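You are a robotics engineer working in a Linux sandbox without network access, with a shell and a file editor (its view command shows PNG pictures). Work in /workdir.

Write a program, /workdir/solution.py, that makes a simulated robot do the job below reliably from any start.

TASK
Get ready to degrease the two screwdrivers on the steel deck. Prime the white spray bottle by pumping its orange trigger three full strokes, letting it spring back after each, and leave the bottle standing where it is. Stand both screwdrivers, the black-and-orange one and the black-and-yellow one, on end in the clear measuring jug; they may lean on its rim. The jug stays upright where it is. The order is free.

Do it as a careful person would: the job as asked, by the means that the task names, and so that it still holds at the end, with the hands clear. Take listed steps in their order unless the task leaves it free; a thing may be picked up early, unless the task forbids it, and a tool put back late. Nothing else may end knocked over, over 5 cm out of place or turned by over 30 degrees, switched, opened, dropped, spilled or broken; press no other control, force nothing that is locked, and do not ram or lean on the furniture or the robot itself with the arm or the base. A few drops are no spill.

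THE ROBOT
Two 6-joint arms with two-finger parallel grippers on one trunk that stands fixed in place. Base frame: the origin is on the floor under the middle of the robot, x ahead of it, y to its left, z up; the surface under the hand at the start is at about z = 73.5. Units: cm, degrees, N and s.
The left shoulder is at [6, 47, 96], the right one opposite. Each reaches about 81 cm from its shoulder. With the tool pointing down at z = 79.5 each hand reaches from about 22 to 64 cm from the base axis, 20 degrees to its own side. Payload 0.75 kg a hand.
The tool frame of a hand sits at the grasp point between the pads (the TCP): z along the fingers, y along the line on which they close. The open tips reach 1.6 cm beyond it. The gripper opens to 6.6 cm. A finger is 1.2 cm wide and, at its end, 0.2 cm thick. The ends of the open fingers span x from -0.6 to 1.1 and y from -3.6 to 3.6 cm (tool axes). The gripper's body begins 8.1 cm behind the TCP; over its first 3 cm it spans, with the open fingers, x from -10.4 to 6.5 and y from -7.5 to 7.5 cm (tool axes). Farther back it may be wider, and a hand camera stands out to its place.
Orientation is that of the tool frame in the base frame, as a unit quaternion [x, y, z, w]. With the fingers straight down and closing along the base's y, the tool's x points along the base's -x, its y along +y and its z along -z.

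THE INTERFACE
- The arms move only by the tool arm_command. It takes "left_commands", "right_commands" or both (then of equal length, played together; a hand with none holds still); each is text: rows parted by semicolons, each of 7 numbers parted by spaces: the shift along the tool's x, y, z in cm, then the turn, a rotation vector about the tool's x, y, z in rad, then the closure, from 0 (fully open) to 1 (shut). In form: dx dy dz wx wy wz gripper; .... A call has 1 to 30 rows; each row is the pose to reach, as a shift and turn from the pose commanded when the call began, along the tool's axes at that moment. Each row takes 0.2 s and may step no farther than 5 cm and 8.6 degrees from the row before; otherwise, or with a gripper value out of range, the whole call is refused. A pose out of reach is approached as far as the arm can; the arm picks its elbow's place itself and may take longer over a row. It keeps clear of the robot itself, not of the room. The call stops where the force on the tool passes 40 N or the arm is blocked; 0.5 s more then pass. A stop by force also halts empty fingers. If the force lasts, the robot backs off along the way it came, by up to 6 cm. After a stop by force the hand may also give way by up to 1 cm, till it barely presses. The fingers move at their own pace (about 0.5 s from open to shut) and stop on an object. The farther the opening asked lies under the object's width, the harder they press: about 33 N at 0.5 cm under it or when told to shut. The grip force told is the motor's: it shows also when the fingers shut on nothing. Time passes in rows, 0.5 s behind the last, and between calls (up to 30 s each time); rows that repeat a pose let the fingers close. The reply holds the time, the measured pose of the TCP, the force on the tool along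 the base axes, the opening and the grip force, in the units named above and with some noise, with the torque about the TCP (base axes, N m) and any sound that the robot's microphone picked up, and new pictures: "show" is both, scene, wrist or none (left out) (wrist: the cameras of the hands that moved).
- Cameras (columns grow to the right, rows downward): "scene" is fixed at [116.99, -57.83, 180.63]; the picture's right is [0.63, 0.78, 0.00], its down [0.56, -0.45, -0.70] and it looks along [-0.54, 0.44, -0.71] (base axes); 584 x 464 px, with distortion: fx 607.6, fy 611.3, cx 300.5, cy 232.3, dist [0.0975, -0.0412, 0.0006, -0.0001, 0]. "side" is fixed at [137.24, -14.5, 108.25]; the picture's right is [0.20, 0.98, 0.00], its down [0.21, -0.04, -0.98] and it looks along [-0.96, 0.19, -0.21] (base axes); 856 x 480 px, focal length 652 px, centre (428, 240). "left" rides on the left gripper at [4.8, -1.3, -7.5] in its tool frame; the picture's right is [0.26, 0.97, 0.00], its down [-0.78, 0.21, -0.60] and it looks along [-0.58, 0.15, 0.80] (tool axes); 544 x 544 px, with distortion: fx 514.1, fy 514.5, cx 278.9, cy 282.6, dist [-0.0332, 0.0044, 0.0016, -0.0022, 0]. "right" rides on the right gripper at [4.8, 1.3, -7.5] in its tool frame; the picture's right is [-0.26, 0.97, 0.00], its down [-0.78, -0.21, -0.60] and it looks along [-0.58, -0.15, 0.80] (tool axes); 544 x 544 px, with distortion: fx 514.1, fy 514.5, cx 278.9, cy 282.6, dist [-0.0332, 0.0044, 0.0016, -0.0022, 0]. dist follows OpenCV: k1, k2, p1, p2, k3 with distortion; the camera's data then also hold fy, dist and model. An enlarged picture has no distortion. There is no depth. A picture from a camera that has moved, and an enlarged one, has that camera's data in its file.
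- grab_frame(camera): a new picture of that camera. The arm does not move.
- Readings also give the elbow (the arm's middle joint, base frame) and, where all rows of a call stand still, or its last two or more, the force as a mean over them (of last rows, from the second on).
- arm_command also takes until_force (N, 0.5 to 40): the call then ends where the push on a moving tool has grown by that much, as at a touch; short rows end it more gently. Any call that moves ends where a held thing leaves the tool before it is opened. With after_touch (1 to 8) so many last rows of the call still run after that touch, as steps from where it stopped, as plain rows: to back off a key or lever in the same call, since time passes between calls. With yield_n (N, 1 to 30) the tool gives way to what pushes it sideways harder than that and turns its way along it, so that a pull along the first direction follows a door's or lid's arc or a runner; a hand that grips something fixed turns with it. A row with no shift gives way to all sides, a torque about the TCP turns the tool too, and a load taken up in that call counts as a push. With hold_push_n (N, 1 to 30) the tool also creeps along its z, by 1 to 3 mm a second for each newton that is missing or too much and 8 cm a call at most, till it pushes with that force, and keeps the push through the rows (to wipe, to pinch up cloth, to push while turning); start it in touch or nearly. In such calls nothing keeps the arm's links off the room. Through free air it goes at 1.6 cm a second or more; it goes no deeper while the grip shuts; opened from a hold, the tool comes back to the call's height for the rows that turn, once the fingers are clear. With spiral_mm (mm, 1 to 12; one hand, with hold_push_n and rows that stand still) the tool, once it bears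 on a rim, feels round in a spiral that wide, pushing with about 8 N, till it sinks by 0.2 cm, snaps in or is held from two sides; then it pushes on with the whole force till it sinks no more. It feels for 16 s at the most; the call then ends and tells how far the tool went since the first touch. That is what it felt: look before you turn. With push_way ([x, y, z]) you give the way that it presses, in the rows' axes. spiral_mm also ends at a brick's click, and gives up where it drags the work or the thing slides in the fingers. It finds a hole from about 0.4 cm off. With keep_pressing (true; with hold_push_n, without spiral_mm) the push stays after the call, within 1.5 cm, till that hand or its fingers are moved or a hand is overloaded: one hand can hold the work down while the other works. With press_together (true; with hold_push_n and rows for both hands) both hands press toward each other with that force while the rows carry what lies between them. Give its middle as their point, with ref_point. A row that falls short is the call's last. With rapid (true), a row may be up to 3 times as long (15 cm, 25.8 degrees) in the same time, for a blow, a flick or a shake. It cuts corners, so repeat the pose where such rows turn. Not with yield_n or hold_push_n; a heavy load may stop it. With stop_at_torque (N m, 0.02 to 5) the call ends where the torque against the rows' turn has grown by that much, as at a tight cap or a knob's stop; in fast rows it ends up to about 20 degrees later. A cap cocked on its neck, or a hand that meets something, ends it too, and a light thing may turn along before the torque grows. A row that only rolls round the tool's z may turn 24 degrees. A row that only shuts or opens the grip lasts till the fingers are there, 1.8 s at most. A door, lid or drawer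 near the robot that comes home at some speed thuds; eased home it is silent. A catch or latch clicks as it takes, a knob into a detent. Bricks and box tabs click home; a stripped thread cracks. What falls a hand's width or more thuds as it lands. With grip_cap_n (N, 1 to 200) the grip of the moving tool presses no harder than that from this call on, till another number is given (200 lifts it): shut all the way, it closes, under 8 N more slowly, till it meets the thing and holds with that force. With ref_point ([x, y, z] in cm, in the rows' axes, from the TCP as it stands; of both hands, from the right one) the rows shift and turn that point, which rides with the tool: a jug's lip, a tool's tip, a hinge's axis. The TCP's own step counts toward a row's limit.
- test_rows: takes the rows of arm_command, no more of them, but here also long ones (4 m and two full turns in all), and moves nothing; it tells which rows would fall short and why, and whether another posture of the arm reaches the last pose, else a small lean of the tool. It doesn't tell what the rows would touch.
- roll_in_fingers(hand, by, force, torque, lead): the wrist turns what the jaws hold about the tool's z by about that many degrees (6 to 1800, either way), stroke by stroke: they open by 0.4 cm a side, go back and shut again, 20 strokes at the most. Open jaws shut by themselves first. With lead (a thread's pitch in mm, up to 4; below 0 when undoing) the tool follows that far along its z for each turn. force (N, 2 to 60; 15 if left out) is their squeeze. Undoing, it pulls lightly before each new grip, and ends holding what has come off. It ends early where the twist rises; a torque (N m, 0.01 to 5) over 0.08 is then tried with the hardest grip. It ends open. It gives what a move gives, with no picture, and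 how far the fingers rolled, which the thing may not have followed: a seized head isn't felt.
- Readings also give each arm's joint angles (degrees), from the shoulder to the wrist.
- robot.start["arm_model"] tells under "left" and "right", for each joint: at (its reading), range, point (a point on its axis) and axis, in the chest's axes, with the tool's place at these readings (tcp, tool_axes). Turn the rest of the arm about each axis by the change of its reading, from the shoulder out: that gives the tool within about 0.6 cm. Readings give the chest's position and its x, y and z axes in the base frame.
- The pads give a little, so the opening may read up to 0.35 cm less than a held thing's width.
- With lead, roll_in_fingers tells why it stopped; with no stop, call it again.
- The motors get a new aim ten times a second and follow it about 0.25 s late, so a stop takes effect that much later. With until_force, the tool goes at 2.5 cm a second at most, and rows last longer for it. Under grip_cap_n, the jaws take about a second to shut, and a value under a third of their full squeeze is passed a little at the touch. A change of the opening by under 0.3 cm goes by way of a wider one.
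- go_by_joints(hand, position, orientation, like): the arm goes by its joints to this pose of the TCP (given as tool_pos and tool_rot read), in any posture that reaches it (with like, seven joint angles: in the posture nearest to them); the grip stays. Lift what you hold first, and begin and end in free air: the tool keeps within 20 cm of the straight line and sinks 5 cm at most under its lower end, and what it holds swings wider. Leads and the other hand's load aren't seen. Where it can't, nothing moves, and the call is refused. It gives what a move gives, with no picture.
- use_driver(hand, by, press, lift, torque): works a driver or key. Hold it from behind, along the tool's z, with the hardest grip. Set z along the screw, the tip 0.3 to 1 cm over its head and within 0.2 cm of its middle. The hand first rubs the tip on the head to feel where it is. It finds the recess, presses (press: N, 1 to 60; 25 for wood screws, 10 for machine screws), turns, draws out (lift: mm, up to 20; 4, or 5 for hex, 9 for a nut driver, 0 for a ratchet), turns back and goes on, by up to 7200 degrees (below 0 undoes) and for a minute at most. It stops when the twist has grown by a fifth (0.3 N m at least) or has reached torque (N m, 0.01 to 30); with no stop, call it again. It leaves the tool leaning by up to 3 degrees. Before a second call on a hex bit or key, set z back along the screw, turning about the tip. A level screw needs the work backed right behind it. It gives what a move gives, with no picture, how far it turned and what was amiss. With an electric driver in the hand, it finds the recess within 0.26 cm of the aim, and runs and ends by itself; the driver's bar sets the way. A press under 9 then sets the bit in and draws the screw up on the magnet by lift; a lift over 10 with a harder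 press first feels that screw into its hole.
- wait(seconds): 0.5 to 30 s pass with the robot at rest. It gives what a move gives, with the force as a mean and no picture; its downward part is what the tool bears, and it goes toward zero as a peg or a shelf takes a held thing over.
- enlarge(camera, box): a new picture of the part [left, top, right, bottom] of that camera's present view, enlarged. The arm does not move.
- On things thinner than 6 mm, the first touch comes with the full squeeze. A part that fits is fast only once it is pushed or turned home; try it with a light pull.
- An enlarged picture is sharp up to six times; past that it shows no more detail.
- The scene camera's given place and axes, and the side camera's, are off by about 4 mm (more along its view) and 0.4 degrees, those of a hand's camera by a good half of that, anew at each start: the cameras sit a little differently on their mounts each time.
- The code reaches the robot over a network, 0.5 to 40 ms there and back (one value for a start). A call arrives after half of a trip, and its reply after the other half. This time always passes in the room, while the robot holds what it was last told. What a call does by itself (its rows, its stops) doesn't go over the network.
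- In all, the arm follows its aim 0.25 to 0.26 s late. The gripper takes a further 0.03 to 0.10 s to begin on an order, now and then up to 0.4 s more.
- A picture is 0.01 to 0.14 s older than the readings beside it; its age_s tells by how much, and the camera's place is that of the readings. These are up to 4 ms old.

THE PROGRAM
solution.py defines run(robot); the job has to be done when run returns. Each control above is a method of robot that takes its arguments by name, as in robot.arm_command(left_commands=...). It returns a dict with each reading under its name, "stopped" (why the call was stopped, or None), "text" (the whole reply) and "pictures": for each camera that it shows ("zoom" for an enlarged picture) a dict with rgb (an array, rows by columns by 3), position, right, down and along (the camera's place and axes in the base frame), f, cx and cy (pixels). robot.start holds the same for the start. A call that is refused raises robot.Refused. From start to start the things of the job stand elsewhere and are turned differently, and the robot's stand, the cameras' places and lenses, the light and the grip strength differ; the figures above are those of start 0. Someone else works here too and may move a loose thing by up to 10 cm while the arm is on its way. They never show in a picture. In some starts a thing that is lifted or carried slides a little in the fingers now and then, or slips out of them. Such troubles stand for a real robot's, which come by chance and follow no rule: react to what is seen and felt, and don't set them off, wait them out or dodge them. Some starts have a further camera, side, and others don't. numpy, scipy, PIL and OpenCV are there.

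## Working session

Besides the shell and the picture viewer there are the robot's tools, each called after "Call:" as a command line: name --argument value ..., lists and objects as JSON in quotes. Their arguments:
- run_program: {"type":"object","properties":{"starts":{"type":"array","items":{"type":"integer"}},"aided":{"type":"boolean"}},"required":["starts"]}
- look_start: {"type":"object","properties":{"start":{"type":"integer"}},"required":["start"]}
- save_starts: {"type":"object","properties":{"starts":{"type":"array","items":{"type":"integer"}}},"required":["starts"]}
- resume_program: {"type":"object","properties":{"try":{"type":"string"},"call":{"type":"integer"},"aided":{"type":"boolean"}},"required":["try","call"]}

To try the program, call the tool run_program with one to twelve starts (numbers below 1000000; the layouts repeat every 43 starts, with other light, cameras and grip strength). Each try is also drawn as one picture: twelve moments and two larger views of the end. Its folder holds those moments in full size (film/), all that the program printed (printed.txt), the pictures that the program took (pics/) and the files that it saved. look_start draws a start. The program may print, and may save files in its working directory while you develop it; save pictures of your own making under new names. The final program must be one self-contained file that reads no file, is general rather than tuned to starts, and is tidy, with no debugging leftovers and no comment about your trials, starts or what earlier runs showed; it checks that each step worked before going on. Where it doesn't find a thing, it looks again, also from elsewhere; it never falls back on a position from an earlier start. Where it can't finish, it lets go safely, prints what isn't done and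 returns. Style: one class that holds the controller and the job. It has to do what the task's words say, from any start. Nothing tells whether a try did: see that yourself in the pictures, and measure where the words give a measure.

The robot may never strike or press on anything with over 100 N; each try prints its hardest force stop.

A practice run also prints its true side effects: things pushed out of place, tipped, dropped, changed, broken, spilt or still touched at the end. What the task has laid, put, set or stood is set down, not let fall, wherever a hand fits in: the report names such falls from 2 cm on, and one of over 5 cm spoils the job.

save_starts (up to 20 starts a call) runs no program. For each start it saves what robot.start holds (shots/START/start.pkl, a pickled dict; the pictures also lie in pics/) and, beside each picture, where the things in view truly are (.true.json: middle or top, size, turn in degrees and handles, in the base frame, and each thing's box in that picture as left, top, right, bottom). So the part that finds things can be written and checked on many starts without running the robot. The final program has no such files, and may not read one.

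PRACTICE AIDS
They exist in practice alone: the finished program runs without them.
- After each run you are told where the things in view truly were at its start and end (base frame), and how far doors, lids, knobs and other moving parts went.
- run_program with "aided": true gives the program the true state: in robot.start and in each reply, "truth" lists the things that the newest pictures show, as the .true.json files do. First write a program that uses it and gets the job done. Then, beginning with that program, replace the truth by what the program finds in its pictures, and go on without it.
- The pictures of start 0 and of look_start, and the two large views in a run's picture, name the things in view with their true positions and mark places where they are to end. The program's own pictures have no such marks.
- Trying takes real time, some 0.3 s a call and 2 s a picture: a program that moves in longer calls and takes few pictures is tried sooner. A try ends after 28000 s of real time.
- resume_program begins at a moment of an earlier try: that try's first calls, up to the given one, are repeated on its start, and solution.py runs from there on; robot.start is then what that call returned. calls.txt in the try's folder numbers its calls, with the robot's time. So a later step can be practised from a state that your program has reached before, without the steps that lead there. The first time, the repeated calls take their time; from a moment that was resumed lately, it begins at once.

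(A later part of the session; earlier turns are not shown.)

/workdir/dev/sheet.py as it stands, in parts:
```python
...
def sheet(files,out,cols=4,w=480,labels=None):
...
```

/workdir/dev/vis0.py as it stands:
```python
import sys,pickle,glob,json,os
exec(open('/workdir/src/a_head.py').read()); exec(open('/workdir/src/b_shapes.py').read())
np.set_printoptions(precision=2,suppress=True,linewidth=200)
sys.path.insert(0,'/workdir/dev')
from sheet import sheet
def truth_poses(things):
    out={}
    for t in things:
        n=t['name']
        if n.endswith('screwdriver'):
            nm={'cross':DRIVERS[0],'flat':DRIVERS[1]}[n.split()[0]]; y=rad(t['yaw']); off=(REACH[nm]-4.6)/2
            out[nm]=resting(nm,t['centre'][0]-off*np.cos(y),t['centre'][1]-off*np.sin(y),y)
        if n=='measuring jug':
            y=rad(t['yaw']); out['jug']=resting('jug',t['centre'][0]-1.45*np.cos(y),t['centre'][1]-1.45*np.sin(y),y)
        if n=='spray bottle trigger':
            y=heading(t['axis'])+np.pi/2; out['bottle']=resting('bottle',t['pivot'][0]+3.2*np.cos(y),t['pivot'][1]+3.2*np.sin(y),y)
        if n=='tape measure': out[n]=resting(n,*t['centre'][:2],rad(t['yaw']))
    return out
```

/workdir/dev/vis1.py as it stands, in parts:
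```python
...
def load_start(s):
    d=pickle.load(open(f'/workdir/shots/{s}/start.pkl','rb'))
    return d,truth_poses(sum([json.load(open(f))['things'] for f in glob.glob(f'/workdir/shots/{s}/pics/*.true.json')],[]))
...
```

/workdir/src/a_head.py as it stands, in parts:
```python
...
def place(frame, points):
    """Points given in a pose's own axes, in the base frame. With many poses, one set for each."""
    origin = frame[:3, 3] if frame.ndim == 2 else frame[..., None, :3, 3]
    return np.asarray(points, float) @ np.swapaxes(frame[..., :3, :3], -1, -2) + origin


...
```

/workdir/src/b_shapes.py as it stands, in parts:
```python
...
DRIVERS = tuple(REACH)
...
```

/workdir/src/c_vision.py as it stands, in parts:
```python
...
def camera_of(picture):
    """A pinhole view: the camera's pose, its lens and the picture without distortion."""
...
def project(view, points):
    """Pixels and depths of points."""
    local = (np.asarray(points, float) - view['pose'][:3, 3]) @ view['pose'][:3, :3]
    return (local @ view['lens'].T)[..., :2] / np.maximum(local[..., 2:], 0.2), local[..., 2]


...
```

```bash
cd /workdir && sed -i 's/for name in DRIVERS\[::-1\]/for name in DRIVERS/' dev/t_plan.py && python dev/t_plan.py 2>&1 | cut -c1-100
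```

```text
0 o r m 4.2 5.9 way 1 tilt 0 roll 0 g -1.8 o 6.6 c 5.9 1.4 side 270 az 0 pitch 5 [13 50 69  0 57  3]
0 y r m 4.9 7.2 way -1 tilt 15 roll 0 g -2.0 o 6.6 c 6.0 2.7 side 119 az 12 pitch 4 [ 30  34 102  18
1 o r m 4.9 7.4 way -1 tilt 15 roll 0 g -2.0 o 6.6 c 6.0 2.4 side 330 az -44 pitch 31 [ 16  33 103 -
1 y r m 4.9 6.8 way -1 tilt 15 roll 0 g -2.0 o 6.6 c 6.0 2.9 side 119 az 10 pitch 16 [ 56  45  78  -
2 o r m 4.8 7.4 way -1 tilt 15 roll 0 g -2.0 o 6.6 c 6.0 2.4 side 59 az 74 pitch 31 [  14   49   72 
2 y r m 4.5 6.6 way -1 tilt 0 roll 0 g -1.8 o 6.6 c 2.4 2.3 side 270 az 58 pitch -10 [ 53  52  64   
3 o r m 3.2 4.8 way -1 tilt -15 roll 9 g -1.5 o 6.6 c 2.9 0.9 side 180 az 24 pitch -27 [ 20  63  43 
3 y r m 4.4 6.8 way -1 tilt 15 roll -9 g -2.2 o 6.6 c 3.5 2.7 side 300 az 71 pitch 0 [ 50  47  74   
4 o r m 4.9 7.4 way -1 tilt 15 roll 0 g -2.0 o 6.6 c 6.0 2.4 side 0 az -14 pitch 31 [ 15  37  97 -15
4 y r m 4.2 6.2 way 1 tilt 0 roll 0 g -1.8 o 6.6 c 4.3 2.3 side 119 az 14 pitch 1 [48 50 69  0 57 -4
5 o r m 3.9 5.9 way 1 tilt 0 roll 0 g -1.8 o 6.6 c 5.3 1.4 side 180 az 103 pitch 9 [21 56 56  0 64  
5 y l m 4.5 1.4 way -1 tilt 15 roll 0 g -2.0 o 6.6 c 6.0 0.3 side 119 az -59 pitch -3 [-49  47  75 -
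7 o r m 4.3 7.4 way -1 tilt 15 roll 0 g -2.0 o 6.6 c 6.0 2.4 side 90 az 75 pitch 31 [   9   39   92 
7 y r m 4.9 7.3 way -1 tilt 15 roll 0 g -2.0 o 6.6 c 6.0 2.7 side 239 az 87 pitch 4 [ 37  28 114  20
8 o r m 4.6 7.4 way -1 tilt 15 roll 0 g -2.0 o 6.6 c 6.0 2.4 side 59 az 74 pitch 31 [ 10  18 135  29
8 y r m 4.6 6.8 way -1 tilt 0 roll 0 g -1.8 o 6.6 c 5.5 2.5 side 270 az 0 pitch 5 [ 58  54  61   2  
9 o r m 4.1 7.5 way -1 tilt 27 roll -8 g -2.6 o 6.6 c 4.0 2.5 side 210 az 68 pitch 12 [ 33  34 105 -
9 y l m 3.9 2.5 way -1 tilt -15 roll -9 g -1.5 o 6.6 c 5.0 0.4 side 119 az -1 pitch -28 [-52  49  73
10 o r m 4.8 7.3 way -1 tilt 15 roll 0 g -2.0 o 6.6 c 2.9 2.4 side 59 az 74 pitch 31 [  15   36   98
10 y l m 4.4 5.5 way -1 tilt 15 roll 9 g -2.2 o 6.6 c 5.8 2.4 side 150 az -40 pitch -1 [-51  45  79 
11 o r m 4.8 7.3 way -1 tilt 15 roll 0 g -2.0 o 6.6 c 4.3 2.4 side 0 az 14 pitch 31 [  8  52  64  14
11 y r m 4.3 6.6 way -1 tilt 0 roll -10 g -1.8 o 6.6 c 3.3 2.6 side 210 az -20 pitch -5 [ 49  49  70
12 o r m 4.9 7.2 way -1 tilt 15 roll 0 g -2.0 o 6.6 c 3.2 2.3 side 29 az 61 pitch 31 [ -11   41   88
12 y r m 4.9 7.0 way -1 tilt 15 roll 0 g -2.0 o 6.6 c 6.0 2.7 side 239 az 75 pitch -1 [ 50  33 103 -
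13 o r m 4.9 7.4 way -1 tilt 15 roll 0 g -2.0 o 6.6 c 5.8 2.4 side 59 az 74 pitch 31 [ 17  36  98  1
13 y r m 4.8 6.9 way -1 tilt 0 roll 0 g -1.8 o 6.6 c 5.6 2.6 side 270 az 0 pitch 5 [ 57  47  76   2 
14 o r m 4.4 7.8 way -1 tilt 15 roll -9 g -2.2 o 6.6 c 2.5 2.5 side 0 az -5 pitch 32 [ 28  36  98 -2
14 y l m 4.9 5.4 way -1 tilt 15 roll 0 g -2.0 o 6.6 c 3.2 2.7 side 180 az -27 pitch 4 [-48  40  90 -
15 o r m 4.3 7.4 way -1 tilt 15 roll -9 g -2.2 o 6.6 c 4.5 2.4 side 330 az 12 pitch 30 [  25   49   
15 y r m 4.4 7.0 way -1 tilt 15 roll -9 g -2.2 o 6.6 c 4.0 3.0 side 180 az 82 pitch 7 [ 46  43  83  
16 o r m 4.9 7.3 way -1 tilt 15 roll 0 g -2.0 o 6.6 c 3.5 2.2 side 59 az 60 pitch 33 [ 12  32 107 -1
16 y r m 4.9 5.8 way -1 tilt 15 roll 0 g -2.0 o 6.6 c 3.6 2.7 side 239 az 87 pitch 4 [ 54  35 101  -
17 o r m 1.7 4.4 way -1 tilt -15 roll 9 g -1.5 o 6.6 c 1.6 0.8 side 210 az 0 pitch -26 [17 66 37 16 
17 y r m 4.3 4.1 way -1 tilt 0 roll -10 g -1.8 o 6.6 c 4.7 1.0 side 90 az -4 pitch -7 [  26   44   7
18 o r m 4.7 7.4 way -1 tilt 15 roll 0 g -2.0 o 6.6 c 5.8 2.4 side 330 az -15 pitch 31 [  -7   51   
18 y r m 4.3 6.9 way -1 tilt 0 roll -10 g -1.8 o 6.6 c 3.2 2.6 side 180 az -36 pitch -9 [  30   31  
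19 o r m 3.4 4.2 way 1 tilt -15 roll 0 g -1.6 o 6.6 c 5.2 0.4 side 119 az 33 pitch -8 [23 57 55 -1 4
19 y l m 4.6 5.8 way -1 tilt 27 roll 0 g -2.2 o 6.6 c 2.7 1.7 side 239 az -23 pitch 21 [-57  50  73 
20 o r m 4.3 6.5 way -1 tilt 0 roll 10 g -1.8 o 6.6 c 2.6 1.8 side 270 az -8 pitch 8 [  0  46  75   
20 y r m 4.8 7.2 way -1 tilt 15 roll 0 g -2.0 o 6.6 c 6.0 2.7 side 119 az 12 pitch 4 [ 46  31 109  -
21 o r m 3.9 6.3 way 1 tilt 15 roll 0 g -2.0 o 6.6 c 3.6 1.5 side 270 az 90 pitch -3 [ 7 58 53  1 80
21 y r m 4.2 5.9 way -1 tilt 40 roll 0 g -2.5 o 6.6 c 5.9 3.0 side 90 az 102 pitch 56 [   5   24  14
22 o r m 4.9 7.4 way -1 tilt 15 roll 0 g -2.0 o 6.6 c 6.0 2.4 side 330 az -15 pitch 31 [ 19  38  94 
22 y r m 4.3 7.0 way -1 tilt 15 roll 9 g -2.2 o 6.6 c 3.9 2.9 side 180 az 91 pitch 9 [ 58  46  76 -1
23 o r m 4.1 7.5 way -1 tilt 15 roll -9 g -2.2 o 6.6 c 2.7 2.7 side 59 az 68 pitch 31 [ 28  19 133 -
23 y r m 4.8 6.5 way -1 tilt 0 roll 0 g -1.8 o 6.6 c 4.7 2.4 side 270 az 44 pitch -6 [ 36  21 128   
24 o r m 4.7 6.3 way -1 tilt 0 roll 0 g -1.8 o 6.6 c 5.8 1.7 side 210 az 119 pitch 5 [ 26  51  66   
24 y l m 0.8 2.2 way -1 tilt -15 roll 0 g -0.4 o 6.6 c 0.7 0.7 side 119 az -79 pitch -28 [-45  50  7
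25 o r m 4.1 7.8 way -1 tilt 15 roll -9 g -2.2 o 6.6 c 4.2 2.5 side 0 az -5 pitch 32 [ 28  17 136 -3
25 y r m 4.4 5.8 way -1 tilt 15 roll 0 g -2.0 o 6.6 c 3.0 2.7 side 180 az -13 pitch 1 [ 40  35 100  
26 o r m 4.6 7.2 way -1 tilt 27 roll 0 g -2.2 o 6.6 c 6.0 2.3 side 210 az 0 pitch 11 [ 46  40  94 -3
26 y r m 4.5 5.5 way -1 tilt 15 roll 0 g -2.0 o 6.6 c 5.1 2.5 side 330 az 78 pitch 9 [ 53  58  52  1
27 o r m 4.8 6.0 way -1 tilt 0 roll 0 g -1.8 o 6.6 c 5.9 1.5 side 270 az 58 pitch -10 [ 14  50  69  
27 y l m 4.5 7.2 way -1 tilt 27 roll 0 g -2.2 o 6.6 c 5.9 3.2 side 119 az -17 pitch 12 [-53  50  72 
28 o r m 3.5 6.6 way -1 tilt 0 roll -10 g -1.8 o 6.6 c 2.9 1.9 side 59 az -21 pitch 8 [ 12  42  84  
28 y r m 4.6 7.1 way -1 tilt 15 roll 0 g -2.0 o 6.6 c 5.3 2.7 side 210 az -28 pitch 1 [ 64  56  56 -
29 o r m 4.3 6.5 way -1 tilt 0 roll 10 g -1.8 o 6.6 c 2.7 1.8 side 239 az -38 pitch 8 [  4  34 100  
29 y r m 4.7 7.3 way -1 tilt 15 roll 0 g -2.0 o 6.6 c 3.6 2.6 side 90 az -3 pitch 8 [ 44  28 115  15
30 o r m 2.1 4.9 way -1 tilt -15 roll -9 g -1.5 o 6.6 c 1.8 0.8 side 210 az 59 pitch -26 [  29   36 
30 y r m 4.3 7.0 way -1 tilt 40 roll 0 g -2.5 o 6.6 c 3.4 2.6 side 0 az 26 pitch 52 [  38   35  111 
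31 o r m 4.5 6.3 way -1 tilt 0 roll 0 g -1.8 o 6.6 c 3.4 1.7 side 150 az 59 pitch 5 [  3  55  59   1
31 y r m 4.9 6.7 way -1 tilt 15 roll 0 g -2.0 o 6.6 c 5.2 2.6 side 300 az 61 pitch 1 [ 44  45  79 -1
32 o r m 3.9 7.8 way -1 tilt 15 roll 9 g -2.2 o 6.6 c 2.1 2.5 side 59 az 65 pitch 32 [-15  35 100  2
32 y r m 4.9 5.8 way -1 tilt 15 roll 0 g -2.0 o 6.6 c 6.0 2.7 side 239 az 87 pitch 4 [ 35  28 115  2
```

```bash
cd /workdir && cat > dev/show_bad.py <<'E'
exec(open('/workdir/dev/vis1.py').read())
ims=[];lab=[]
for a in sys.argv[1:]:
    s,k=a.split(':'); name={'y':DRIVERS[1],'o':DRIVERS[0],'t':'tape measure'}[k]
    d,T=load_start(int(s)); v=camera_of(d['pictures']['scene'])
    u=project(v,place(T[name],(3,0,1)))[0].astype(int); im=np.clip(255*(v['rgb'][...,::-1]/255)**0.8,0,255).astype(np.uint8)
    im=np.pad(im,((70,70),(70,70),(0,0)))[u[1]+10:u[1]+130,u[0]:u[0]+140]
    ims.append(cv2.resize(im,None,fx=3,fy=3,interpolation=cv2.INTER_CUBIC)); lab.append(a)
sheet(ims,'v/s1.png',4,320,lab)
E
python dev/show_bad.py 2:y 9:y 15:o 15:y 16:y 22:y 24:o 29:y 30:y 7:t 8:t 21:t 24:t 27:t 29:t 12:t
```

```text
(no output)
```

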